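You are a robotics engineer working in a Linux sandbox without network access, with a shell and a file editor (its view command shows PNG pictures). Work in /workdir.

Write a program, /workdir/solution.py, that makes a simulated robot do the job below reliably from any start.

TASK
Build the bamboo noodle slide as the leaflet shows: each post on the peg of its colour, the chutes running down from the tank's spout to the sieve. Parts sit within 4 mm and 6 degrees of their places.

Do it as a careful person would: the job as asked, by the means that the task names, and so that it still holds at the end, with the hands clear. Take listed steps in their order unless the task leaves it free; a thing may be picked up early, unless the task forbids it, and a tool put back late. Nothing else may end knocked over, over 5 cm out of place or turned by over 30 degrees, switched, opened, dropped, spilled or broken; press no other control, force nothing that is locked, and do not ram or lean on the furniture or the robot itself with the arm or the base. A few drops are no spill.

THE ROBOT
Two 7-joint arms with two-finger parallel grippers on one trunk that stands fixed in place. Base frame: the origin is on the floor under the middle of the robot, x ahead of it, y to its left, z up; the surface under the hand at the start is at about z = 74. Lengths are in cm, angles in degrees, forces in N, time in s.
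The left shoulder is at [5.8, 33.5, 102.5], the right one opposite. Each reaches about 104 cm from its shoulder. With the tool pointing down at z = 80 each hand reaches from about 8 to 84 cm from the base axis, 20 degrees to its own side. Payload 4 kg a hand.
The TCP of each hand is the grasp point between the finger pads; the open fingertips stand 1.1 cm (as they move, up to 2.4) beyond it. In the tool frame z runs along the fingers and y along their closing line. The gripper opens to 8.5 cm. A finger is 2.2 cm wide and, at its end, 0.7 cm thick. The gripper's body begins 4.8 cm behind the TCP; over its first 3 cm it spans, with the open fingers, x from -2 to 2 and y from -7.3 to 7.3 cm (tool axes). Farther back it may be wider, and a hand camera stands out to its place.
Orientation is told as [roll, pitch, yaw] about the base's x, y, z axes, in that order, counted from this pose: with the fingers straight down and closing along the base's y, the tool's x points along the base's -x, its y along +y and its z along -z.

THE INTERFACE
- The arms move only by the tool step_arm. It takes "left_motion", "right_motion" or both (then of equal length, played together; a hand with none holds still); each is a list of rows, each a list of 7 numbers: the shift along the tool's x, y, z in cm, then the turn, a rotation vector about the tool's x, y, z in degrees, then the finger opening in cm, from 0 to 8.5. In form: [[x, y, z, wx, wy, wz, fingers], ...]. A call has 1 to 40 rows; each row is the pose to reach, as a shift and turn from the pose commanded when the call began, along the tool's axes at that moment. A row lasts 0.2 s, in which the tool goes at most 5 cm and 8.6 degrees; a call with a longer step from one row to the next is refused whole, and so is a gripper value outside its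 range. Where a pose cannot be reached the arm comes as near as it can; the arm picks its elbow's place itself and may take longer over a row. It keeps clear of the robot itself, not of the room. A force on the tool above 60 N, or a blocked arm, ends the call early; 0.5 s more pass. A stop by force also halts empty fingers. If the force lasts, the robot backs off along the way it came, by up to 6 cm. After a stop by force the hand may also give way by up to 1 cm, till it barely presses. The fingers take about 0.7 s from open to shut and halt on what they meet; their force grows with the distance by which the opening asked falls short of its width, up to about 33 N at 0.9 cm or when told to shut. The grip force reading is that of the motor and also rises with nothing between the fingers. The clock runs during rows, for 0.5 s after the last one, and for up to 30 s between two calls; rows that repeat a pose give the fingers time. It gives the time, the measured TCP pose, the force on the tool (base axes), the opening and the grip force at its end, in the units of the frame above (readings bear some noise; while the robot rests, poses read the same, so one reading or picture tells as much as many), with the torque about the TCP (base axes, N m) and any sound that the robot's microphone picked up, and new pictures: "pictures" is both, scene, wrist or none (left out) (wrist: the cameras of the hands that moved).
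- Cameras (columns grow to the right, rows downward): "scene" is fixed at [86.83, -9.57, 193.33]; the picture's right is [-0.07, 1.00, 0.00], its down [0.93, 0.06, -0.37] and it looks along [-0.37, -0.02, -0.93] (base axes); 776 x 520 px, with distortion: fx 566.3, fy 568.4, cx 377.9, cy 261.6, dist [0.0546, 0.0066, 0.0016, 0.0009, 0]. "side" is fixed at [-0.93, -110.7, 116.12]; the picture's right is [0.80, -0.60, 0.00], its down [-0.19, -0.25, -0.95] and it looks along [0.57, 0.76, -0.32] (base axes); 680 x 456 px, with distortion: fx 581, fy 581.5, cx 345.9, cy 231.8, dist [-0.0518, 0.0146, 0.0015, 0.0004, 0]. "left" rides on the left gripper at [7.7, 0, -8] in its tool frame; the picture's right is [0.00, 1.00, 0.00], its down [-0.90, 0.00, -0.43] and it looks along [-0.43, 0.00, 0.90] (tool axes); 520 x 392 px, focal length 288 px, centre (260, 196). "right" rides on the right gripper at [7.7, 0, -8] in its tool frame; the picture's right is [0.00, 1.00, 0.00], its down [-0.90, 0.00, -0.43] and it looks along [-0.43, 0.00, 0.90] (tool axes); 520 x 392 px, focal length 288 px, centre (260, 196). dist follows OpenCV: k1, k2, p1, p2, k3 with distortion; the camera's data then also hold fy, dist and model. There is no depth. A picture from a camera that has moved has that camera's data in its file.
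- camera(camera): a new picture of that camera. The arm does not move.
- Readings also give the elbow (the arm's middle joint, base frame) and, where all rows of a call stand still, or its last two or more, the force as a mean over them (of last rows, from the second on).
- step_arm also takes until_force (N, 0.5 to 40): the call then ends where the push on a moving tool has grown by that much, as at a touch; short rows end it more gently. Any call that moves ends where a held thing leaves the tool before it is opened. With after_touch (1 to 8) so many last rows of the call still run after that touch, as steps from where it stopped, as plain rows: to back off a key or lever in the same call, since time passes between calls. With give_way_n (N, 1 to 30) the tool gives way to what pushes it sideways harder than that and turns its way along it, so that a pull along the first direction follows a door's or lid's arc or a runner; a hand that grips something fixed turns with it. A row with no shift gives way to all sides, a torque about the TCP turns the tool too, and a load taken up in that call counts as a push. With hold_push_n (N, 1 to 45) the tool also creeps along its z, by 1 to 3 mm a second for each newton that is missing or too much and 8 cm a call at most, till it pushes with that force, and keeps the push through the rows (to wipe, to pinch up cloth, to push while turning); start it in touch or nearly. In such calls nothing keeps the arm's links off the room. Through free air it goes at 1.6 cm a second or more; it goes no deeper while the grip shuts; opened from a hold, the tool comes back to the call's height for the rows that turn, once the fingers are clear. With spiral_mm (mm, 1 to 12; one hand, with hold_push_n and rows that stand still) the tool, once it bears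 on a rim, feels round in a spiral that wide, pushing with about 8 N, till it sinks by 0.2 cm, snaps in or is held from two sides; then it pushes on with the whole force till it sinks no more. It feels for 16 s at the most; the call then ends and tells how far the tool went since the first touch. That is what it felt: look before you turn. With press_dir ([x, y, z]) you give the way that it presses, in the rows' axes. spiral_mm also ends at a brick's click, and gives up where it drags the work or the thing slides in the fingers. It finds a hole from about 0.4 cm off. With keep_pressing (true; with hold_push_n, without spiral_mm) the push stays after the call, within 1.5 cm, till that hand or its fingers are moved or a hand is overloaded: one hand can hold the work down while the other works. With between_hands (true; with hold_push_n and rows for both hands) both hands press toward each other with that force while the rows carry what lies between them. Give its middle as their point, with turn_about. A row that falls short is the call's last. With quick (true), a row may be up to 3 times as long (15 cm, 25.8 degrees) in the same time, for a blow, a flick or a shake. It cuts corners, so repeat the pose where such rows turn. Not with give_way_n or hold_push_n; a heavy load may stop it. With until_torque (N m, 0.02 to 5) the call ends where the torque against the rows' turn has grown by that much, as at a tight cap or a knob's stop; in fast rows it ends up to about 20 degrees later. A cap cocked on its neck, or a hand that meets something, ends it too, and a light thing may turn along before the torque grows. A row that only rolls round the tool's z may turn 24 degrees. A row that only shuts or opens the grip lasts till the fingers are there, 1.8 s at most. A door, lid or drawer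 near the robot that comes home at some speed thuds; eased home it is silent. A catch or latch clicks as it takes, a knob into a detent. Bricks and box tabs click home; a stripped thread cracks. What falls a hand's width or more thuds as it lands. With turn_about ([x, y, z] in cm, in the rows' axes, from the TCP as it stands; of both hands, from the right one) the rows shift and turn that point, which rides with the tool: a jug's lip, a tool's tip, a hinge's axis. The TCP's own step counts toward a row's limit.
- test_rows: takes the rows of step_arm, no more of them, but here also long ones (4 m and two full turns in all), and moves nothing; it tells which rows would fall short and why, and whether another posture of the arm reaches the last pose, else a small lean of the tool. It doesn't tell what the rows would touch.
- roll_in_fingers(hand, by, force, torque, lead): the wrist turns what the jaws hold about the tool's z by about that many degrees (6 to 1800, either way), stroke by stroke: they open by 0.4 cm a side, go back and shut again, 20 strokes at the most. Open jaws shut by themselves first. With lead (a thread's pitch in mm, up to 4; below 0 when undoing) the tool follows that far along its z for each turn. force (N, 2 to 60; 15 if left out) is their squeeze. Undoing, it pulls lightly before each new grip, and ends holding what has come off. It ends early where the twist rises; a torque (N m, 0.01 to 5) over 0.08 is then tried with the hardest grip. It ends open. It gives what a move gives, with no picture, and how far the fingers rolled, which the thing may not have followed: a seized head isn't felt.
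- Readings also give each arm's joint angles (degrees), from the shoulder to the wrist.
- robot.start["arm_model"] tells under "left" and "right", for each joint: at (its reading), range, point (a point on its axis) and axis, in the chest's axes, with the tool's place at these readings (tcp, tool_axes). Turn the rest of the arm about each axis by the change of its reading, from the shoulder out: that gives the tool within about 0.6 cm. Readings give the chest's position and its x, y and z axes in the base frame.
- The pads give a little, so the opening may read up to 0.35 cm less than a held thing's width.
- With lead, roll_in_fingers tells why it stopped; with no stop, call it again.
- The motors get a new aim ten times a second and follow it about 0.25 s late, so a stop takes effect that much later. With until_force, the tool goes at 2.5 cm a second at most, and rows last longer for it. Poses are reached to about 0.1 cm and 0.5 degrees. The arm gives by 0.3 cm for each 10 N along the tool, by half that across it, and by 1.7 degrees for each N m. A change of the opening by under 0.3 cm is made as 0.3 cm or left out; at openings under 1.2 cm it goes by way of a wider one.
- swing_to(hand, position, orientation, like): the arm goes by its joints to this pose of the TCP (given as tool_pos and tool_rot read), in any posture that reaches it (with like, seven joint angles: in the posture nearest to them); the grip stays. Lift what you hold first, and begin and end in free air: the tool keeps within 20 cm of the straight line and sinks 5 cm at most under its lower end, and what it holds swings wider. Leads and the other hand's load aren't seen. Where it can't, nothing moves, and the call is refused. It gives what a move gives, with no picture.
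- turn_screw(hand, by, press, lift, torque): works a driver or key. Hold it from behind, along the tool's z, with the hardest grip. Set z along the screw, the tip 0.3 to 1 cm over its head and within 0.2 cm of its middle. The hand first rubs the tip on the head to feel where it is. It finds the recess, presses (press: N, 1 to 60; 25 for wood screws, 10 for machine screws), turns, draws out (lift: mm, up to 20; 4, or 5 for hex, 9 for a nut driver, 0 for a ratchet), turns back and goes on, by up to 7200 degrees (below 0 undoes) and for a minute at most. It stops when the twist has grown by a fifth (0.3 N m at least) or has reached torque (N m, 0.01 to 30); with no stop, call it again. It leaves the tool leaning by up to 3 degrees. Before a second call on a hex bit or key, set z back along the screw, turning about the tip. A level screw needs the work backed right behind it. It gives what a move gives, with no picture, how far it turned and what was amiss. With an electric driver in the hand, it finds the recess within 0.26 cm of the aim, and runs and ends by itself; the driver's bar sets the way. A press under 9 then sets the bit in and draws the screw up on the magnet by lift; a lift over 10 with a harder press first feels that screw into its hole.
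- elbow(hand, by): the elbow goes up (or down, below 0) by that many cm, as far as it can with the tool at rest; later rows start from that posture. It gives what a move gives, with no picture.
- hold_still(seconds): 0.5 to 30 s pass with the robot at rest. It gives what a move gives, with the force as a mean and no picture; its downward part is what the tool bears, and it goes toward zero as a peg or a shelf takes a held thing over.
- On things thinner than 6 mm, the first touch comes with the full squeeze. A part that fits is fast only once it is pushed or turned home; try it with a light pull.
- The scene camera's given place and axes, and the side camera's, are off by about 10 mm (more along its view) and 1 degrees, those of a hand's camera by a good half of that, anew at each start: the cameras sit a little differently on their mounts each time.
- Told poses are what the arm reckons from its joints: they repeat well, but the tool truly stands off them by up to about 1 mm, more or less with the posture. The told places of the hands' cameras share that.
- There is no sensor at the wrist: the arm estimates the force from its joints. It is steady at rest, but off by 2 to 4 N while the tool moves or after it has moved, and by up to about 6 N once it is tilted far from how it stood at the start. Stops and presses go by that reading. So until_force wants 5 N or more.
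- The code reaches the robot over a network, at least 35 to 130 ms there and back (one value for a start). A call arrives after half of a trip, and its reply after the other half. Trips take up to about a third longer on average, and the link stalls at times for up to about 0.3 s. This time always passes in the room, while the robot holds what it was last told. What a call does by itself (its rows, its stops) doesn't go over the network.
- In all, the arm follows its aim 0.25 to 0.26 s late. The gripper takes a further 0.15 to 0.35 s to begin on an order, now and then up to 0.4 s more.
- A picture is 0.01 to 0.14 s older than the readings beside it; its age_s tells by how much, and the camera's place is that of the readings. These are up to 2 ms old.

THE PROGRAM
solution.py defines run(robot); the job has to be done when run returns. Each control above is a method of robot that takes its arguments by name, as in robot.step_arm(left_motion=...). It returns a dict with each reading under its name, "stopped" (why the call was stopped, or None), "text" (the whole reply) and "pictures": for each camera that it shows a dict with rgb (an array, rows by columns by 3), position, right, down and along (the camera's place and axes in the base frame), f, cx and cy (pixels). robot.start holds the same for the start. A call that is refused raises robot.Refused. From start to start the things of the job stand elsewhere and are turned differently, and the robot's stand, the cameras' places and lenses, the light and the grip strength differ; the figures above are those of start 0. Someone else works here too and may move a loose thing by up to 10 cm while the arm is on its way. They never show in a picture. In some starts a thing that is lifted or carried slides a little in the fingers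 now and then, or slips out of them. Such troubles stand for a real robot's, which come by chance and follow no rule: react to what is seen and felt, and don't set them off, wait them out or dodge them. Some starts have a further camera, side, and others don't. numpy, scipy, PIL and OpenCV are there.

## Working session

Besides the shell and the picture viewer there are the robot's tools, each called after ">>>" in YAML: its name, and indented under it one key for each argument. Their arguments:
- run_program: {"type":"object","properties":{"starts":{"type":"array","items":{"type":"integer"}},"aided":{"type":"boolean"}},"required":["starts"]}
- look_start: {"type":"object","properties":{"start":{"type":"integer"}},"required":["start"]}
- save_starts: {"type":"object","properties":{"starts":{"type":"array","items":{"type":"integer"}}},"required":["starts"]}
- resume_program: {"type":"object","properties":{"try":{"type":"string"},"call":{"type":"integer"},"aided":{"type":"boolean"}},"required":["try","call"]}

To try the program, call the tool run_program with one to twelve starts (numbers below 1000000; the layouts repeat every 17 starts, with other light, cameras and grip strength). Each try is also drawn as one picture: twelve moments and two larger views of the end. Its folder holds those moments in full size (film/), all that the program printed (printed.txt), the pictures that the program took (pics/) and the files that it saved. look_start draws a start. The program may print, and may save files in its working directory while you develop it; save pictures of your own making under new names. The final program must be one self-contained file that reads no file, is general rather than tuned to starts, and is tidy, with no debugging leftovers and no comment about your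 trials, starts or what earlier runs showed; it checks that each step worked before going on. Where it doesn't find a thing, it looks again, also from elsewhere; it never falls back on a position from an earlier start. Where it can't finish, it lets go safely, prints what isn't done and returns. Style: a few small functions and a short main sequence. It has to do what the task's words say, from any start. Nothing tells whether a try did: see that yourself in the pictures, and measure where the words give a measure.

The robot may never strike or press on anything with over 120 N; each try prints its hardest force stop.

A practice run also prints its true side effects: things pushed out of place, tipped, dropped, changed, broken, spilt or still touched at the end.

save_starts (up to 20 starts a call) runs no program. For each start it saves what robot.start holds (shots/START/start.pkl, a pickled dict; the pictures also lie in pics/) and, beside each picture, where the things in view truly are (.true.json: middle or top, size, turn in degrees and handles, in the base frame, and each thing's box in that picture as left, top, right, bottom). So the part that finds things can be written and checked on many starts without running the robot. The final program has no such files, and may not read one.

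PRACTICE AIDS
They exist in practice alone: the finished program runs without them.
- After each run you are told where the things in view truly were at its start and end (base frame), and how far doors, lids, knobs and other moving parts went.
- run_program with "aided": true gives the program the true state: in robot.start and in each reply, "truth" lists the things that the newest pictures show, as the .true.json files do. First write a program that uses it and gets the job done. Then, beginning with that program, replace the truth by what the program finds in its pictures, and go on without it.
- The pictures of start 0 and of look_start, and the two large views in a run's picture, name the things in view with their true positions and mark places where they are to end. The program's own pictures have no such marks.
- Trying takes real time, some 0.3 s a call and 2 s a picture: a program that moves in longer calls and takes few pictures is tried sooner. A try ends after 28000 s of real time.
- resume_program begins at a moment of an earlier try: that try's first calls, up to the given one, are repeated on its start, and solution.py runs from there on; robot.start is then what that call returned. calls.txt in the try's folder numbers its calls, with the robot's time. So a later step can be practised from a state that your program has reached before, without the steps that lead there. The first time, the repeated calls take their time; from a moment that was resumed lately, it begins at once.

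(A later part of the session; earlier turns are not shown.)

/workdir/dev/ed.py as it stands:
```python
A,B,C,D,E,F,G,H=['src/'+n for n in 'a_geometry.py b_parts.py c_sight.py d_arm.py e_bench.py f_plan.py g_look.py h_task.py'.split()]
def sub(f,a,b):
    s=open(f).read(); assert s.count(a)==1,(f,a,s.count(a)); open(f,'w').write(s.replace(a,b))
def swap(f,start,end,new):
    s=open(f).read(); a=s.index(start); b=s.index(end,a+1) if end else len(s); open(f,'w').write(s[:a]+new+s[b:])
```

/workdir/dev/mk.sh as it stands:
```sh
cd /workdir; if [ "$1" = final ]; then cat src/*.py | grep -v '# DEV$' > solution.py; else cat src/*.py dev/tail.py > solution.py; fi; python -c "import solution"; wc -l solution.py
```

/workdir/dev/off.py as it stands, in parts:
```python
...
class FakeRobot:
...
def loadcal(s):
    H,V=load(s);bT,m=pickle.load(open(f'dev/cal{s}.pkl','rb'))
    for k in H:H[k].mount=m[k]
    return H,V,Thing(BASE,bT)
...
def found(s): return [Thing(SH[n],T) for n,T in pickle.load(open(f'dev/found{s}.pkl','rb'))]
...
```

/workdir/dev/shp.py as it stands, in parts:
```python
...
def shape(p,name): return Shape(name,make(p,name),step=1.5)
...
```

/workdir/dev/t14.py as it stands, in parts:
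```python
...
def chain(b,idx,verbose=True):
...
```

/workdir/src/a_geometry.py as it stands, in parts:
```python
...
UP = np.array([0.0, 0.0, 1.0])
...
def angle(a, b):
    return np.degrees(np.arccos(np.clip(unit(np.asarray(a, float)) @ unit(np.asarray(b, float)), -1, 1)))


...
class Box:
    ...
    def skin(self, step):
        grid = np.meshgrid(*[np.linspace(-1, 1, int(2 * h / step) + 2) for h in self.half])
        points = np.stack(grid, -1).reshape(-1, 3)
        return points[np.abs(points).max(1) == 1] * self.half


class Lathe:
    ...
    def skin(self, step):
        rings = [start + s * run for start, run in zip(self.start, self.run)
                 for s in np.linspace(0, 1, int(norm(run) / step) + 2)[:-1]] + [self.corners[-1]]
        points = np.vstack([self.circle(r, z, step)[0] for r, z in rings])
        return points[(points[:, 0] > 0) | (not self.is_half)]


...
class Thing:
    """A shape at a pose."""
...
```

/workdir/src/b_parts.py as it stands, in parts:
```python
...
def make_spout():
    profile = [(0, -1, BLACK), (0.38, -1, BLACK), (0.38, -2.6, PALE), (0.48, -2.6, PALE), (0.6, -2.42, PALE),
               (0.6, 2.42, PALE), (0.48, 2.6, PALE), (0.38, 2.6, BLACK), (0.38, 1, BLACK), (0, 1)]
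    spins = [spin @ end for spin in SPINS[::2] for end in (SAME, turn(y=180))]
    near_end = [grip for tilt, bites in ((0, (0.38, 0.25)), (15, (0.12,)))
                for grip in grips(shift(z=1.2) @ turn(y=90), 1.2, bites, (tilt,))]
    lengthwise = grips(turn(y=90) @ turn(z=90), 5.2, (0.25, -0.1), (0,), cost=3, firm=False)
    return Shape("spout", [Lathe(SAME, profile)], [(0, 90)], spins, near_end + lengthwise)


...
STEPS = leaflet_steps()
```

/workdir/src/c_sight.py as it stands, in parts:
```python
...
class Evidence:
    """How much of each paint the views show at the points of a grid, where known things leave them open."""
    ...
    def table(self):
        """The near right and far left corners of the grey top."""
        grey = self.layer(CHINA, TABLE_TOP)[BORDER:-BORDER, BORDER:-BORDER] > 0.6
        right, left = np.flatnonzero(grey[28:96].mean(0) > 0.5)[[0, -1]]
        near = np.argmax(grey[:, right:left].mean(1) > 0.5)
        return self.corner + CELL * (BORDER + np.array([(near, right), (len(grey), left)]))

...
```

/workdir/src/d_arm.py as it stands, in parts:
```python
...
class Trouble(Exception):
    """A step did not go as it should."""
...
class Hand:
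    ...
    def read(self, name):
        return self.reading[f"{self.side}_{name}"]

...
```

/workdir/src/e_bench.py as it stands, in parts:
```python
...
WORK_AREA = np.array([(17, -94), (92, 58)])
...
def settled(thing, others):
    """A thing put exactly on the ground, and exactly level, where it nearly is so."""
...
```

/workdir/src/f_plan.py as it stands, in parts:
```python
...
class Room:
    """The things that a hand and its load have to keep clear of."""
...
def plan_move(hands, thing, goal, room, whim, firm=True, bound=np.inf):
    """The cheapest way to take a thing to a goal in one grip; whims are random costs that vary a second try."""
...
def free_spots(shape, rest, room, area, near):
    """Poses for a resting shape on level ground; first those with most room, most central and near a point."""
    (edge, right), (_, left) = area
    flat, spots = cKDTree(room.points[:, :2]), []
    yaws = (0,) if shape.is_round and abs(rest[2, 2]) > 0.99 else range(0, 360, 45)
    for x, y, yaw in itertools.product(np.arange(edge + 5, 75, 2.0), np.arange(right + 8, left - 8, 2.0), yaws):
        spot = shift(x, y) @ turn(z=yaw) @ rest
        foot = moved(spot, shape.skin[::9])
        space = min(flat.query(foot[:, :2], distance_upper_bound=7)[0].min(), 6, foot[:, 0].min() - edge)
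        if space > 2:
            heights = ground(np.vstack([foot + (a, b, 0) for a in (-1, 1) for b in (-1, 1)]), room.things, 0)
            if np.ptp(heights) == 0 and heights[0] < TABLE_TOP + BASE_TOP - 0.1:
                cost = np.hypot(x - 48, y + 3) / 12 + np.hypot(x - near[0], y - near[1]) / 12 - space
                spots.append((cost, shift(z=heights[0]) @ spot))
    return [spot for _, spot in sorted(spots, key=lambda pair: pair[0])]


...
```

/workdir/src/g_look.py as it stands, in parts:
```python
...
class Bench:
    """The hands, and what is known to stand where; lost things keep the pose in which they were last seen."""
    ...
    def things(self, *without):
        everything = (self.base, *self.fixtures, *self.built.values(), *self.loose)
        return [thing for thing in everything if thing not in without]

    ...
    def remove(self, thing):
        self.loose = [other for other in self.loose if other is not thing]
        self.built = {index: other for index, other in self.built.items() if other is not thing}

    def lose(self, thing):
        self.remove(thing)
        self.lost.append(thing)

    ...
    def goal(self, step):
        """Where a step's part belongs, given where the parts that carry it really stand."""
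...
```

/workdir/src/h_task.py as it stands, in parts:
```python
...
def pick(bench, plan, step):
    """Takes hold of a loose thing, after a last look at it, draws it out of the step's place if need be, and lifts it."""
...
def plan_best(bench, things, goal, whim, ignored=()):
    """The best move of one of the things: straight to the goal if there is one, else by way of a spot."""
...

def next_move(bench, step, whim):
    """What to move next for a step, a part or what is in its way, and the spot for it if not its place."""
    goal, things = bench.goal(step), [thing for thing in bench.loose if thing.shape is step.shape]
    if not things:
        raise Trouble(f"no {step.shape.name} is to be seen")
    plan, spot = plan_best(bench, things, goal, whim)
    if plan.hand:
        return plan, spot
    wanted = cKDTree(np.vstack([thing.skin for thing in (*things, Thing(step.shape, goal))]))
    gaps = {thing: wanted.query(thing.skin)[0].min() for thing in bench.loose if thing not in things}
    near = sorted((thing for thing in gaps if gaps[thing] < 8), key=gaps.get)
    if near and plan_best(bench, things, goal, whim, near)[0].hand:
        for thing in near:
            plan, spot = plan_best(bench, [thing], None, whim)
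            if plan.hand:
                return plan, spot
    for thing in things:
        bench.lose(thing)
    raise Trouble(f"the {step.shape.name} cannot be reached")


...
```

>>> resume_program:
  try: "015_start2"
  call: 214
  aided: true

```text
start 2: the program ran to its end; ended at 765 s after 110 calls; force stops 0; side effects: none; picture: runs/016_start2/film.png
truly, at the start (base frame, cm): noodle slide base middle [41.9, -8.5, 75.7], turned -90.0 degrees; red-banded bamboo post middle [46.0, 13.0, 77.3], turned -90.0 degrees; red-banded bamboo post middle [65.2, 33.0, 76.5], turned 56.0 degrees; yellow-banded bamboo post middle [46.0, 19.2, 79.2], turned -90.0 degrees; yellow-banded bamboo post middle [23.9, 23.3, 78.4], turned 105.0 degrees; blue-banded bamboo post middle [46.0, 25.4, 81.1], turned -90.0 degrees; blue-banded bamboo post middle [52.8, 25.4, 81.1], turned -90.0 degrees; white-banded bamboo post middle [46.0, 31.6, 82.8], turned -90.0 degrees; white-banded bamboo post middle [52.8, 31.6, 82.8], turned -90.0 degrees; bamboo chute middle [42.3, -40.5, 77.2], turned 83.0 degrees; bamboo chute middle [49.0, -41.3, 77.2], turned 83.0 degrees; bamboo chute middle [63.1, -46.5, 75.7], turned 72.0 degrees; bamboo water tank middle [44.1, 40.6, 78.0], turned -121.0 degrees; cane spout middle [50.1, 12.3, 75.4], turned 107.0 degrees; tank lid middle [32.0, 41.9, 75.3], turned -159.0 degrees; striped dipping cup middle [38.8, 19.4, 77.1], turned 11.0 degrees
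truly, at the end (base frame, cm): noodle slide base middle [41.9, -8.5, 75.7], turned -90.0 degrees; red-banded bamboo post middle [32.8, -6.6, 78.1], turned -90.0 degrees; red-banded bamboo post middle [32.8, -17.6, 78.1], turned 57.0 degrees; yellow-banded bamboo post middle [48.3, -18.9, 80.0], turned -90.0 degrees; yellow-banded bamboo post middle [37.3, -19.0, 80.0], turned 105.0 degrees; blue-banded bamboo post middle [50.1, -14.4, 81.9], turned 105.0 degrees; blue-banded bamboo post middle [50.1, -3.4, 81.9], turned -89.0 degrees; white-banded bamboo post middle [47.5, 3.8, 83.6], turned -89.0 degrees; white-banded bamboo post middle [52.7, 3.8, 83.6], turned -90.0 degrees; bamboo chute middle [42.9, -18.9, 85.8], turned -180.0 degrees; bamboo chute middle [32.8, -12.1, 82.0], turned 90.0 degrees; bamboo chute middle [50.1, -9.0, 89.6], turned -90.0 degrees; bamboo water tank middle [50.1, 2.9, 94.6], turned -90.0 degrees; cane spout middle [50.1, 12.3, 75.4], turned 107.0 degrees; tank lid middle [50.1, 3.8, 99.2], turned -113.0 degrees; striped dipping cup middle [42.5, -4.7, 77.9], turned 12.0 degrees
Trying again: things have moved.
Trying again: the spout cannot be reached.
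Trying again: the spout cannot be reached.
Trying again: the spout cannot be reached.
Trying again: the spout cannot be reached.
Trying again: the spout cannot be reached.
Trying again: the spout cannot be reached.
Trying again: the spout cannot be reached.
Trying again: the spout cannot be reached.
Stopped: the spout could not be put in its place.
Not in place: spout.
```

```bash
cd /workdir; grep -v "travel" runs/016_start2/log.txt | cut -c1-190 | head -75; tail -3 runs/016_start2/log.txt
```

```text
[214 0s] STEP 14
[214 0s] plan 14 right 10.1 chute [ 63.15 -46.47  75.88] yaw 72.4 tilt 79.0 [ 60.04 -51.18  77.39   0.    -0.   162.39] [ 51.93 -44.54  78.19  -0.     0.   270.  ] True
[217 504s] measure #1 0.62 [-0.04  0.06  0.   -0.    0.   -0.05] chute [ 63.11 -46.41  75.88] yaw 72.3 tilt 79.0 true [63.1, -46.5, 75.7] 72.0 79
[219 509s] grasp None 2.58 2.46 41.0 [-0.   -0.01 -0.07  0.13  0.07 -0.06]
[222 515s] load #2 0.59 [ 0.06 -0.01  0.16  0.99 -0.27  0.01] 2.58 chute [ 46.46 -42.91  79.2 ] yaw 179.7 tilt 79.1 true [46.4, -42.9, 79.1] 180.0 79
[224 519s] down [ 0.04  0.04 -0.16 -0.17  0.09 -0.07]
[227 522s] plan 14 right 7.1 chute [ 46.53 -42.97  76.68] yaw -179.7 tilt 79.0 [ 55.63 -39.54  78.46 -36.88  -3.39  93.98] [ 49.62 -34.1   80.93  42.03  -3.26  91.54] True
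[230 536s] measure #3 0.4 [ 0.13  0.12 -0.   -0.    0.   -0.01] chute [ 46.66 -42.85  76.68] yaw -179.7 tilt 79.0 true [46.4, -43.0, 76.5] -180.0 79
[232 540s] grasp None 0.37 0.4 36.3 [-0.01  0.   -0.06 -0.11 -0.21  0.01]
[236 547s] load #4 0.54 [-0.05  0.14  0.02  5.21 -0.01 -1.27] 0.37 chute [ 40.8  -32.54  79.08] yaw 177.5 tilt 4.8 true [40.6, -32.8, 79.1] -180.0 4
[238 551s] down [-0.03 -0.04 -0.    0.08 -0.02  0.03]
[241 554s] plan 14 right 1.2 chute [ 40.48 -33.35  77.27] yaw -177.0 tilt 0.0 [ 39.   -33.43  79.62  -0.77  14.98 182.96] [ 49.97 -10.35  92.02 -15.     0.03 269.87] False
[243 558s] measure #5 0.76 [-0.06  0.15 -0.    0.   -0.    0.12] chute [ 40.41 -33.2   77.27] yaw -176.9 tilt 0.0 true [40.3, -33.3, 77.2] -177.0 0
[245 563s] grasp None 4.15 4.16 40.5 [0.08 0.02 0.   0.18 0.31 0.22]
[248 570s] load #6 0.61 [-0.03 -0.06 -0.02  0.04  0.12  0.37] 4.15 chute [57.84 -8.87 93.04] yaw -90.3 tilt 0.4 true [57.9, -9.0, 93.0] -91.0 0
[248 570s] site #7 0.51 [ 0.01  0.06 -0.    0.    0.    0.06] base [41.8  -8.45 75.71] yaw -89.6 tilt 0.0 true [41.9, -8.5, 75.7] -90.0 0
[248 570s] support #8 0.52 [-0.01 -0.01 -0.    0.   -0.    0.  ] blue post [49.97 -3.38 81.9 ] yaw -179.6 tilt 0.0 true [50.1, -3.4, 81.9] -89.0 0
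[248 570s] support #9 0.61 [ 0.07 -0.08  0.    0.    0.   -0.  ] blue post [ 50.05 -14.48  81.9 ] yaw 15.4 tilt 0.0 true [50.1, -14.4, 81.9] 105.0 0
[250 576s] touch True 0.04 [-1.6 -0.6  2.5] [ 0.01  0.02  0.04  0.03 -0.05  0.14]
[253 579s] placed #10 14 0.72 [ 0.03 -0.07  0.    0.   -0.    0.02] [ 0.03 -0.07  0.  ] chute [50.04 -8.93 89.67] yaw -89.6 tilt 0.0 true [50.1, -9.0, 89.6] -90.0 0
[253 579s] STEP 15
[253 579s] plan 15 left 0.0 tank [44.84 42.06 78.  ] yaw 58.1 tilt 0.0 [ 44.41  41.37  80.96   0.     0.   238.11] [49.97  3.83 97.56 -0.   -0.   90.07] False
[256 589s] measure #11 0.74 [   0.07   -0.07   -0.     -0.      0.   -179.13] tank [44.05 40.6  78.  ] yaw -121.0 tilt 0.0 true [44.1, 40.6, 78.0] -121.0 0
[256 589s] TROUBLE 15 things have moved
[256 589s] plan 15 left 0.1 tank [44.05 40.6  78.  ] yaw -121.0 tilt 0.0 [ 44.48  41.3   80.96  -0.     0.   208.99] [ 49.97   3.83  97.56  -0.    -0.   240.07] False
[258 592s] measure #12 0.74 [-0.02  0.04  0.    0.   -0.    0.22] tank [44.03 40.63 78.  ] yaw -120.8 tilt 0.0 true [44.1, 40.6, 78.0] -121.0 0
[260 597s] grasp None 5.71 5.78 40.8 [ 0.06 -0.01 -0.05  0.14 -0.04 -0.29]
[263 604s] load #13 0.63 [-0.01 -0.06 -0.01 -0.    0.26  0.06] 5.71 tank [47.57 -0.9  97.84] yaw -90.3 tilt 0.4 true [47.6, -0.9, 97.9] -91.0 0
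[263 604s] site #14 0.53 [ 0.03 -0.08 -0.    0.   -0.   -0.18] base [41.79 -8.5  75.71] yaw -89.8 tilt 0.0 true [41.9, -8.5, 75.7] -90.0 0
[263 604s] support #15 0.51 [ 0.01 -0.   -0.    0.    0.    0.  ] white post [52.6   3.75 83.6 ] yaw -179.8 tilt 0.0 true [52.7, 3.8, 83.6] -90.0 0
[263 604s] support #16 0.5 [ 0.01 -0.   -0.    0.   -0.   -0.  ] white post [47.4   3.76 83.6 ] yaw -179.8 tilt 0.0 true [47.5, 3.8, 83.6] -89.0 0
[265 610s] touch True 0.01 [0.3 1.7 2.6] [ 0.03 -0.07  0.01  0.14 -0.08  0.13]
[268 613s] placed #17 15 0.67 [ 0.04 -0.04 -0.    0.    0.    0.13] [ 0.04 -0.04 -0.  ] tank [50.05  2.89 94.6 ] yaw -90.0 tilt 0.0 true [50.1, 2.9, 94.6] -90.0 0
[268 613s] STEP 16
[268 613s] plan 16 left 2.6 lid [31.8  41.95 75.46] yaw -179.9 tilt 4.3 [ 32.21  42.26  78.35  -7.17  11.83 194.48] [ 50.19   4.25 102.17 -14.5    3.82 255.24] False
[270 618s] measure #18 0.71 [-0.01  0.07 -0.17  3.37  2.69  0.11] lid [31.85 41.94 75.29] yaw -179.9 tilt 0.0 true [32.0, 41.9, 75.3] -159.0 0
[272 623s] grasp None 1.8 1.78 41.0 [-0.    0.    0.03 -0.15  0.17  0.14]
[275 631s] load #19 0.5 [-0.05 -0.03 -0.01  0.05  0.53 -0.02] 1.8 lid [ 48.78   1.47 102.23] yaw -134.7 tilt 0.5 true [48.9, 1.6, 102.3] -114.0 0
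[275 631s] site #20 0.53 [-0.02 -0.01 -0.    0.    0.    0.01] base [41.77 -8.51 75.71] yaw -89.8 tilt 0.0 true [41.9, -8.5, 75.7] -90.0 0
[275 631s] support #21 0.61 [-0.   -0.   -0.    0.    0.   -0.01] tank [50.02  2.88 94.6 ] yaw -90.0 tilt 0.0 true [50.1, 2.9, 94.6] -90.0 0
[277 636s] touch True -0.09 [-0.8  1.7  1.1] [-0.03 -0.03 -0.09 -0.04  0.08 -0.02]
[280 639s] placed #22 16 0.51 [-0.02  0.05 -0.    0.   -0.    0.  ] [-0.02  0.05 -0.  ] lid [50.01  3.75 99.29] yaw -134.8 tilt 0.0 true [50.1, 3.8, 99.2] -113.0 0
[280 639s] STEP 17
[280 639s] TROUBLE 17 the spout cannot be reached
[286 657s] search 0.57 spout [50.01 12.36 75.44] yaw 109.6 tilt 88.9 true [50.1, 12.3, 75.4] 107.0 18
[286 657s] TROUBLE 17 the spout cannot be reached
[292 674s] search 0.56 spout [50.01 12.35 75.42] yaw 130.2 tilt 90.4 true [50.1, 12.3, 75.4] 107.0 18
[292 674s] TROUBLE 17 the spout cannot be reached
[298 689s] search 0.5 spout [50.01 12.36 75.46] yaw 114.8 tilt 91.2 true [50.1, 12.3, 75.4] 107.0 18
[298 689s] TROUBLE 17 the spout cannot be reached
[304 705s] search 0.56 spout [50.02 12.36 75.46] yaw 95.8 tilt 90.7 true [50.1, 12.3, 75.4] 107.0 18
[304 705s] TROUBLE 17 the spout cannot be reached
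[310 722s] search 0.55 spout [50.02 12.39 75.42] yaw 109.5 tilt 90.4 true [50.1, 12.3, 75.4] 107.0 18
[310 722s] TROUBLE 17 the spout cannot be reached
[317 740s] search 0.56 spout [50.04 12.36 75.45] yaw 76.1 tilt 90.2 true [50.1, 12.3, 75.4] 107.0 18
[317 740s] TROUBLE 17 the spout cannot be reached
[323 756s] search 0.59 spout [50.01 12.36 75.46] yaw 99.2 tilt 91.0 true [50.1, 12.3, 75.4] 107.0 18
[323 756s] TROUBLE 17 the spout cannot be reached
[324 765s] cpu 47.426148716
[323 756s] TROUBLE 17 the spout cannot be reached
[324 765s] travel left [ 42.  62. 108.] None [ 0.09 -0.03 -0.05  0.    0.3  -0.  ] [-28.2  20.6  16.7  75.2  -6.   84.8  44.4]
[324 765s] cpu 47.426148716
```

```bash
cd /workdir; cat > /tmp/e3.py <<'EOF'
exec(open('dev/ed.py').read())
sub(F,'''    """Poses for a resting shape on level ground; first those with most room, most central and near a point."""
    (edge, right), (_, left) = area
    flat, spots = cKDTree(room.points[:, :2]), []''','''    """Poses for a resting shape on level ground; first the roomy ones clear of the base, central and near a point."""
    (edge, right), (_, left) = area
    flat, base, spots = cKDTree(room.points[:, :2]), cKDTree(room.things[0].skin[:, :2]), []''')
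sub(F,'''                cost = np.hypot(x - 48, y + 3) / 12 + np.hypot(x - near[0], y - near[1]) / 12 - space
''','''                space += min(base.query(foot[:, :2])[0].min(), 11) / 2
                cost = abs(x - 48) / 10 + np.hypot(x - near[0], y - near[1]) / 12 - space
''')
sub(H,'''def next_move(bench, step, whim):''','''def walled_in(bench, part):
    """The loose things that no hand could take any more once a part is built."""
    room, around = Room(bench.things(*bench.loose) + [part]), cKDTree(part.skin[:, :2])
    near = [thing for thing in bench.loose if around.query(thing.skin[:, :2])[0].min() < 13]
    return [thing for thing in near if not plan_move(bench.hands, thing, thing.T, room, np.zeros, False).hand]


def next_move(bench, step, whim):''')
sub(H,'''    plan, spot = plan_best(bench, things, goal, whim)
    if plan.hand:
        return plan, spot
    wanted = cKDTree(np.vstack([thing.skin for thing in (*things, Thing(step.shape, goal))]))
    gaps = {thing: wanted.query(thing.skin)[0].min() for thing in bench.loose if thing not in things}
    near = sorted((thing for thing in gaps if gaps[thing] < 8), key=gaps.get)
    if near and plan_best(bench, things, goal, whim, near)[0].hand:
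        for thing in near:
            plan, spot = plan_best(bench, [thing], None, whim)
            if plan.hand:
                return plan, spot
    for thing in things:
        bench.lose(thing)
    raise Trouble(f"the {step.shape.name} cannot be reached")
''','''    part, move = Thing(step.shape, goal), plan_best(bench, things, goal, whim)
    if move[0].hand:
        first = [thing for thing in walled_in(bench, part) if thing is not move[0].thing]
    else:
        wanted = cKDTree(np.vstack([thing.skin for thing in (*things, part)]))
        gaps = {thing: wanted.query(thing.skin)[0].min() for thing in bench.loose if thing not in things}
        near = sorted((thing for thing in gaps if gaps[thing] < 8), key=gaps.get)
        first = near if near and plan_best(bench, things, goal, whim, near)[0].hand else []
    for plan, spot in itertools.chain((plan_best(bench, [thing], None, whim) for thing in first), [move]):
        if plan.hand:
            return plan, spot
    for thing in things:
        bench.lose(thing)
    raise Trouble(f"the {step.shape.name} cannot be reached")
''')
sub(B,'''(0.25, -0.1), (0,), cost=3, firm=False)''','''(0.25, -0.1), (0, 15), cost=3, firm=False)''')
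EOF
python /tmp/e3.py; cat > dev/t15.py <<'EOF'
"""offline: whole plan on all layouts"""
exec(open('dev/t14.py').read().split("if __name__")[0])
for s in map(int,sys.argv[1:]):
    K=found(s);b=Bench(FakeRobot({}));b.base,b.fixtures,b.loose=K[0],K[1:4],K[4:]
    H,V,base=loadcal(s);b.area=Evidence(V,[base],*WORK_AREA).table();b.loose=[settled(t,K[:4]) for t in b.loose]
    out=[];t00=time.time()
    for idx,st in enumerate(STEPS):
        for n in range(6):
            try: plan,spot=next_move(b,st,np.zeros)
            except Trouble as e: out.append(f'{idx}:FAIL');b.lost=[];break
            if spot is not None or plan.cost>7: out.append(f'{idx}:{plan.thing.shape.name[:3]}{plan.hand.side[0]}{plan.cost:.0f}/{angle(plan.pick[:3,2],-UP):.0f}>{angle(plan.place[:3,2],-UP):.0f}'+('' if spot is None else f'@{spot[:2,3].round()}'))
            b.remove(plan.thing)
            if spot is None: break
            b.loose.append(Thing(plan.thing.shape,plan.place@inv(plan.pick)@plan.thing.T))
        b.built[idx]=Thing(st.shape,b.goal(st))
    print(s,f'{time.time()-t00:.0f}s',*out,flush=True)
EOF
export OMP_NUM_THREADS=1 OPENBLAS_NUM_THREADS=1; python dev/t15.py 0 2 4 6 8 10 12 14 16 > /tmp/a.txt 2>&1 & python dev/t15.py 1 3 5 7 9 11 13 15 > /tmp/b.txt 2>&1; wait; cat /tmp/a.txt /tmp/b.txt
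```

```text
0 9s
2 25s 14:chur10/0>0@[ 46. -43.] 14:chur6/37>42@[ 46. -49.] 17:spol8/15>15@[38. 21.]
4 6s
6 21s 5:tanl1/9>0@[42.  7.] 5:redl13/45>45@[68. 16.]
8 7s
10 5s
12 4s
14 5s
16 6s 17:spor10/15>15
1 7s
3 8s
5 6s
7 9s
9 8s 17:spol16/15>61
11 6s
13 4s
15 5s
```

```bash
cd /workdir; sh dev/mk.sh
```

```text
1832 solution.py
```

>>> run_program:
  starts: [6,7,8,9]
  aided: true

```text
start 6: the program ran to its end; ended at 780 s after 324 calls; force stops 0; side effects: none; picture: runs/017_start6/film.png
truly, at the start (base frame, cm): noodle slide base middle [46.6, -23.3, 75.7], turned -90.0 degrees; red-banded bamboo post middle [47.5, -2.7, 77.3], turned 106.0 degrees; red-banded bamboo post middle [33.0, 22.4, 75.2], turned -3.0 degrees; yellow-banded bamboo post middle [51.0, 4.2, 79.2], turned -90.0 degrees; yellow-banded bamboo post middle [74.9, 17.2, 78.4], turned -128.0 degrees; blue-banded bamboo post middle [51.0, 10.4, 81.1], turned -90.0 degrees; blue-banded bamboo post middle [57.8, 10.4, 81.1], turned -90.0 degrees; white-banded bamboo post middle [51.0, 16.6, 82.8], turned -90.0 degrees; white-banded bamboo post middle [57.8, 16.6, 82.8], turned -90.0 degrees; bamboo chute middle [46.9, -55.1, 77.2], turned 92.0 degrees; bamboo chute middle [53.7, -54.8, 77.2], turned 92.0 degrees; bamboo chute middle [60.5, -54.6, 77.2], turned -88.0 degrees; bamboo water tank middle [39.5, 21.9, 78.5], turned -4.0 degrees; cane spout middle [63.5, 23.6, 74.6], turned 13.0 degrees; tank lid middle [55.0, 25.6, 75.3], turned 148.0 degrees; striped dipping cup middle [40.7, 2.6, 77.1], turned 171.0 degrees
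truly, at the end (base frame, cm): noodle slide base middle [46.6, -23.3, 75.7], turned -90.0 degrees; red-banded bamboo post middle [37.5, -32.4, 78.1], turned 60.0 degrees; red-banded bamboo post middle [37.5, -21.4, 78.1], turned 146.0 degrees; yellow-banded bamboo post middle [53.0, -33.9, 80.0], turned -90.0 degrees; yellow-banded bamboo post middle [42.0, -33.8, 80.0], turned 171.0 degrees; blue-banded bamboo post middle [54.8, -18.4, 81.9], turned -90.0 degrees; blue-banded bamboo post middle [54.8, -29.4, 81.9], turned 75.0 degrees; white-banded bamboo post middle [52.2, -11.2, 83.6], turned -90.0 degrees; white-banded bamboo post middle [57.4, -11.2, 83.6], turned -90.0 degrees; bamboo chute middle [47.5, -33.9, 85.8], turned 180.0 degrees; bamboo chute middle [54.8, -23.9, 89.6], turned -90.0 degrees; bamboo chute middle [37.5, -27.0, 82.0], turned 90.0 degrees; bamboo water tank middle [54.8, -12.0, 94.6], turned -90.0 degrees; cane spout middle [54.8, -16.8, 93.9], turned -90.0 degrees; tank lid middle [54.9, -11.3, 99.2], turned 87.0 degrees; striped dipping cup middle [47.3, -19.6, 77.9], turned 170.0 degrees
Trying again: the right hand was stopped on its way.
Trying again: things have moved.
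The slide is built.

start 7: the program ran to its end; ended at 696 s after 291 calls; force stops 0; side effects: none; picture: runs/017_start7/film.png
truly, at the start (base frame, cm): noodle slide base middle [43.0, -8.8, 75.7], turned -91.0 degrees; red-banded bamboo post middle [46.0, 13.0, 77.3], turned -90.0 degrees; red-banded bamboo post middle [35.5, 39.2, 76.5], turned -126.0 degrees; yellow-banded bamboo post middle [46.0, 19.2, 79.2], turned -90.0 degrees; yellow-banded bamboo post middle [61.1, 32.3, 78.4], turned 105.0 degrees; blue-banded bamboo post middle [46.0, 25.4, 81.1], turned -90.0 degrees; blue-banded bamboo post middle [52.8, 25.4, 81.1], turned -90.0 degrees; white-banded bamboo post middle [46.0, 31.6, 82.8], turned -90.0 degrees; white-banded bamboo post middle [52.8, 31.6, 82.8], turned -90.0 degrees; bamboo chute middle [41.1, -40.9, 77.2], turned 90.0 degrees; bamboo chute middle [47.9, -40.8, 77.2], turned 90.0 degrees; bamboo chute middle [54.7, -40.8, 77.2], turned -90.0 degrees; bamboo water tank middle [44.1, 40.7, 78.0], turned 2.0 degrees; cane spout middle [37.1, 31.6, 75.4], turned 150.0 degrees; tank lid middle [30.2, 21.7, 76.1], turned -90.0 degrees; striped dipping cup middle [38.2, 21.7, 77.1], turned -90.0 degrees
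truly, at the end (base frame, cm): noodle slide base middle [43.0, -8.8, 75.7], turned -91.0 degrees; red-banded bamboo post middle [33.9, -6.7, 78.1], turned -92.0 degrees; red-banded bamboo post middle [33.7, -17.7, 78.1], turned -143.0 degrees; yellow-banded bamboo post middle [49.2, -19.5, 80.0], turned -92.0 degrees; yellow-banded bamboo post middle [38.2, -19.2, 80.0], turned 104.0 degrees; blue-banded bamboo post middle [51.3, -4.1, 81.9], turned -91.0 degrees; blue-banded bamboo post middle [51.1, -15.0, 81.9], turned 133.0 degrees; white-banded bamboo post middle [48.9, 3.2, 83.6], turned -91.0 degrees; white-banded bamboo post middle [54.1, 3.0, 83.6], turned -91.0 degrees; bamboo chute middle [51.2, -9.5, 89.6], turned -91.0 degrees; bamboo chute middle [43.7, -19.4, 85.8], turned 179.0 degrees; bamboo chute middle [33.8, -12.2, 82.0], turned 88.0 degrees; bamboo water tank middle [51.5, 2.3, 94.6], turned -92.0 degrees; cane spout middle [51.3, -2.4, 93.9], turned 88.0 degrees; tank lid middle [51.5, 3.1, 99.2], turned -91.0 degrees; striped dipping cup middle [43.8, -5.0, 77.9], turned -91.0 degrees
The slide is built.

start 8: the program ran to its end; ended at 775 s after 318 calls; force stops 0; side effects: none; picture: runs/017_start8/film.png
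truly, at the start (base frame, cm): noodle slide base middle [47.4, -24.4, 75.7], turned -88.0 degrees; red-banded bamboo post middle [42.7, -2.1, 77.3], turned -3.0 degrees; red-banded bamboo post middle [77.6, 22.2, 76.5], turned 128.0 degrees; yellow-banded bamboo post middle [51.0, 4.2, 79.2], turned -90.0 degrees; yellow-banded bamboo post middle [37.2, -2.7, 79.2], turned -15.0 degrees; blue-banded bamboo post middle [51.0, 10.4, 81.1], turned -90.0 degrees; blue-banded bamboo post middle [57.8, 10.4, 81.1], turned -90.0 degrees; white-banded bamboo post middle [51.0, 16.6, 82.8], turned -90.0 degrees; white-banded bamboo post middle [57.8, 16.6, 82.8], turned -90.0 degrees; bamboo chute middle [46.4, -55.7, 77.2], turned 84.0 degrees; bamboo chute middle [53.2, -56.5, 77.2], turned 84.0 degrees; bamboo chute middle [60.0, -64.2, 77.2], turned 89.0 degrees; bamboo water tank middle [42.4, 14.3, 78.8], turned -90.0 degrees; cane spout middle [56.5, 0.8, 75.4], turned -21.0 degrees; tank lid middle [30.3, -1.4, 76.0], turned -83.0 degrees; striped dipping cup middle [43.2, 6.7, 77.1], turned -90.0 degrees
truly, at the end (base frame, cm): noodle slide base middle [47.4, -24.4, 75.7], turned -88.0 degrees; red-banded bamboo post middle [38.3, -22.7, 78.1], turned -92.0 degrees; red-banded bamboo post middle [38.5, -33.8, 78.1], turned 85.0 degrees; yellow-banded bamboo post middle [54.1, -34.7, 80.0], turned -88.0 degrees; yellow-banded bamboo post middle [43.1, -35.0, 80.0], turned -13.0 degrees; blue-banded bamboo post middle [55.5, -19.2, 81.9], turned -88.0 degrees; blue-banded bamboo post middle [55.8, -30.1, 81.9], turned 77.0 degrees; white-banded bamboo post middle [57.8, -11.9, 83.6], turned -14.0 degrees; white-banded bamboo post middle [52.6, -12.1, 83.6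], turned 87.0 degrees; bamboo chute middle [55.6, -24.6, 89.6], turned -88.0 degrees; bamboo chute middle [48.6, -34.9, 85.8], turned -178.0 degrees; bamboo chute middle [38.4, -28.3, 82.0], turned 91.0 degrees; bamboo water tank middle [55.3, -12.8, 94.6], turned -88.0 degrees; cane spout middle [55.4, -17.5, 93.9], turned 91.0 degrees; tank lid middle [55.3, -12.0, 99.2], turned -133.0 degrees; striped dipping cup middle [47.2, -28.4, 77.9], turned 133.0 degrees
Trying again: the right hand was stopped on its way.
Trying again: the lid did not lift.
The slide is built.

start 9: the program ran to its end; ended at 826 s after 343 calls; force stops 0; side effects: none; picture: runs/017_start9/film.png
truly, at the start (base frame, cm): noodle slide base middle [47.0, -24.0, 75.7], turned -90.0 degrees; red-banded bamboo post middle [50.9, -2.4, 77.3], turned -90.0 degrees; red-banded bamboo post middle [56.0, 2.6, 77.3], turned -59.0 degrees; yellow-banded bamboo post middle [50.9, 3.8, 79.2], turned -90.0 degrees; yellow-banded bamboo post middle [63.5, -17.2, 78.4], turned 164.0 degrees; blue-banded bamboo post middle [50.9, 10.0, 81.1], turned -90.0 degrees; blue-banded bamboo post middle [57.7, 10.0, 81.1], turned -90.0 degrees; white-banded bamboo post middle [50.8, 16.2, 82.8], turned -90.0 degrees; white-banded bamboo post middle [57.6, 16.2, 82.8], turned -90.0 degrees; bamboo chute middle [46.0, -56.2, 77.2], turned 99.0 degrees; bamboo chute middle [52.7, -55.1, 77.2], turned 99.0 degrees; bamboo chute middle [59.4, -54.1, 77.2], turned -81.0 degrees; bamboo water tank middle [42.3, 13.9, 78.8], turned -90.0 degrees; cane spout middle [30.2, -17.7, 74.6], turned -125.0 degrees; tank lid middle [33.3, -2.0, 76.1], turned -38.0 degrees; striped dipping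 cup middle [43.5, -1.5, 77.1], turned -106.0 degrees
truly, at the end (base frame, cm): noodle slide base middle [47.0, -24.0, 75.7], turned -90.0 degrees; red-banded bamboo post middle [37.9, -33.2, 78.1], turned -45.0 degrees; red-banded bamboo post middle [37.9, -22.2, 78.1], turned -104.0 degrees; yellow-banded bamboo post middle [42.4, -34.6, 80.0], turned -136.0 degrees; yellow-banded bamboo post middle [53.4, -34.5, 80.0], turned 169.0 degrees; blue-banded bamboo post middle [55.2, -19.0, 81.9], turned -90.0 degrees; blue-banded bamboo post middle [55.2, -30.0, 81.9], turned 75.0 degrees; white-banded bamboo post middle [52.6, -11.8, 83.6], turned -90.0 degrees; white-banded bamboo post middle [57.8, -11.8, 83.6], turned -90.0 degrees; bamboo chute middle [37.9, -27.7, 82.0], turned 90.0 degrees; bamboo chute middle [55.2, -24.5, 89.6], turned -90.0 degrees; bamboo chute middle [47.9, -34.6, 85.8], turned -180.0 degrees; bamboo water tank middle [55.2, -12.6, 94.6], turned -90.0 degrees; cane spout middle [30.2, -17.7, 74.6], turned -125.0 degrees; tank lid middle [55.2, -11.8, 99.2], turned -37.0 degrees; striped dipping cup middle [46.7, -28.1, 77.9], turned -96.0 degrees
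Trying again: things have moved.
Trying again: the chute does not go home.
Trying again: things have moved.
Trying again: the right hand was stopped on its way.
Trying again: the tank did not lift.
Trying again: there is no clear way.
Trying again: there is no clear way.
Trying again: there is no clear way.
Trying again: there is no clear way.
Trying again: there is no clear way.
Trying again: there is no clear way.
Trying again: there is no clear way.
Trying again: there is no clear way.
Stopped: the spout could not be put in its place.
Not in place: spout.
```

```bash
cd /workdir; cat > dev/tr.sh <<'EOF'
# sh dev/tr.sh RUN [before] [after]: context of troubles
grep -v "travel.* None " runs/$1/log.txt | grep -B${2:-2} -A${3:-2} "TROUBLE\|MISS\|CRASH" | cut -c1-${4:-210}
EOF
for s in 6 8; do echo == $s; sh dev/tr.sh 017_start$s 2 3; done
```

```text
== 6
[79 203s] grasp None 1.01 1.05 27.9 [-0.05 -0.01  0.02 -0.09  0.18  0.09]
[81 208s] travel right [ 35.69 -18.32  87.23] stopped in row 11 (right hand): the held thing left the tool; the commanded pose is now the measured one [-8.46 36.85  0.7  -0.59  7.43  9.9 ] [-50.7  29.4 -24.4 10
[81 208s] TROUBLE 3 the right hand was stopped on its way
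[88 224s] search 0.64 sieve [ 41.47 -60.15  77.35] yaw -179.8 tilt 20.4 
[88 224s] plan 3 right 7.1 sieve [ 41.47 -60.15  77.35] yaw -179.8 tilt 20.4 [ 41.24 -64.11  81.22  -2.9  -20.21 194.68] [ 42.76 -16.36  82.46  -0.    -0.   239.77] False
[90 231s] measure #14 0.72 [-0.02  0.02  0.    0.13 -0.12  0.12] sieve [ 41.45 -60.14  77.35] yaw -179.7 tilt 20.5 
--
[252 607s] plan 14 right 0.0 chute [ 53.65 -55.    77.27] yaw 91.8 tilt 0.0 [ 53.6  -53.33  79.65  -0.    -0.    91.81] [ 54.78 -25.63  92.05  -0.    -0.   269.8 ] False
[255 618s] measure #67 0.21 [-1.86 -0.16 -0.26 -4.79  3.89 -6.37] chute [ 51.96 -54.96  77.  ] yaw 85.6 tilt 6.2 
[255 618s] TROUBLE 14 things have moved
[261 631s] search 0.53 chute [ 45.15 -55.67  77.26] yaw 77.6 tilt 0.7 true [45.2, -55.5, 77.2] 78.0 0
[261 631s] plan 14 right 0.5 chute [ 45.15 -55.67  77.27] yaw 77.6 tilt 0.0 [ 44.82 -57.16  79.65  -0.     0.   257.6 ] [ 54.79 -22.43  92.05  -0.    -0.    89.8 ] False
[263 637s] measure #68 0.72 [ 0.02  0.05  0.    0.    0.   -0.01] chute [ 45.17 -55.62  77.27] yaw 77.6 tilt 0.0 true [45.2, -55.5, 77.2] 78.0 0
== 8
[145 376s] support #38 0.36 [-0.   -0.04 -0.    0.    0.    0.  ] red post [ 38.18 -22.8   78.1 ] yaw 91.6 tilt 0.0 true [38.3, -22.8, 78.1] -92.0 0
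[147 383s] touch True 1.05 [-0.9 -1.4 -0.4] [ 0.03 -0.05  1.05 -0.13  0.06  0.04]
[147 383s] MISS (0, 0)
[150 388s] load #39 0.69 [ 0.   -0.03 -0.03 -0.21  0.13 -0.1 ] 4.16 chute [ 46.35 -28.43  85.51] yaw 91.7 tilt 0.2 true [46.4, -28.5, 85.4] 92.0 0
[150 388s] site #40 0.49 [-0.02  0.    0.    0.   -0.   -0.03] base [ 47.31 -24.47  75.71] yaw -88.4 tilt 0.0 true [47.4, -24.4, 75.7] -88.0 0
[150 388s] support #41 0.43 [-0.   -0.03 -0.   -0.    0.    0.  ] red post [ 38.44 -33.86  78.1 ] yaw 136.6 tilt 0.0 true [38.6, -33.7, 78.1] 85.0 0
--
[196 488s] grasp None 2.32 2.38 31.7 [ 0.06 -0.03 -0.08  0.32  0.29  0.01]
[198 492s] travel right [ 57.53 -11.91  93.77] stopped in row 8 (right hand): the held thing left the tool; the commanded pose is now the measured one [ -3.32 -13.83   1.04  -0.52   0.06   0.62] [ 28.4  42.3 -1
[198 492s] TROUBLE 12 the right hand was stopped on its way
[205 516s] search 0.61 white post [66.28  2.12 75.12] yaw 118.5 tilt 90.0 true [66.2, 2.1, 75.2] 15.0 90
[205 516s] plan 12 left 0.4 white post [51.02 16.57 82.8 ] yaw -180.0 tilt 0.0 [ 51.21  16.57  88.69  -0.    15.   180.01] [ 57.59 -11.94  89.49   4.3  -14.37  16.65] False
[207 526s] measure #59 0.51 [-0.02 -0.03 -0.   -0.    0.   -0.  ] white post [51.   16.54 82.8 ] yaw -180.0 tilt 0.0 true [51.0, 16.6, 82.8] -90.0 0
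--
[270 669s] measure #81 0.67 [-0.06 -0.02 -0.05 -0.42  1.42 -0.38] lid [30.23 -1.41 76.02] yaw 179.8 tilt 20.9 true [30.3, -1.4, 76.0] -83.0 19
[272 673s] grasp None 1.76 1.78 32.0 [ 0.02 -0.05 -0.03 -0.16 -0.1  -0.1 ]
[273 674s] TROUBLE 16 the lid did not lift
[280 688s] search 0.7 lid [29.06 -1.3  75.77] yaw 1.3 tilt 13.4 true [29.1, -1.3, 75.8] -75.0 12
[280 688s] plan 16 right 2.2 lid [29.06 -1.3  75.79] yaw 1.3 tilt 13.4 [ 28.92  -1.42  78.71   3.14   1.23 346.58] [ 55.2  -12.58 102.17  14.99   0.47 271.78] False
[282 693s] measure #82 0.8 [ 0.02 -0.   -0.02  0.08  0.41  0.04] lid [29.09 -1.31 75.77] yaw 1.3 tilt 12.9 true [29.1, -1.3, 75.8] -75.0 12
```

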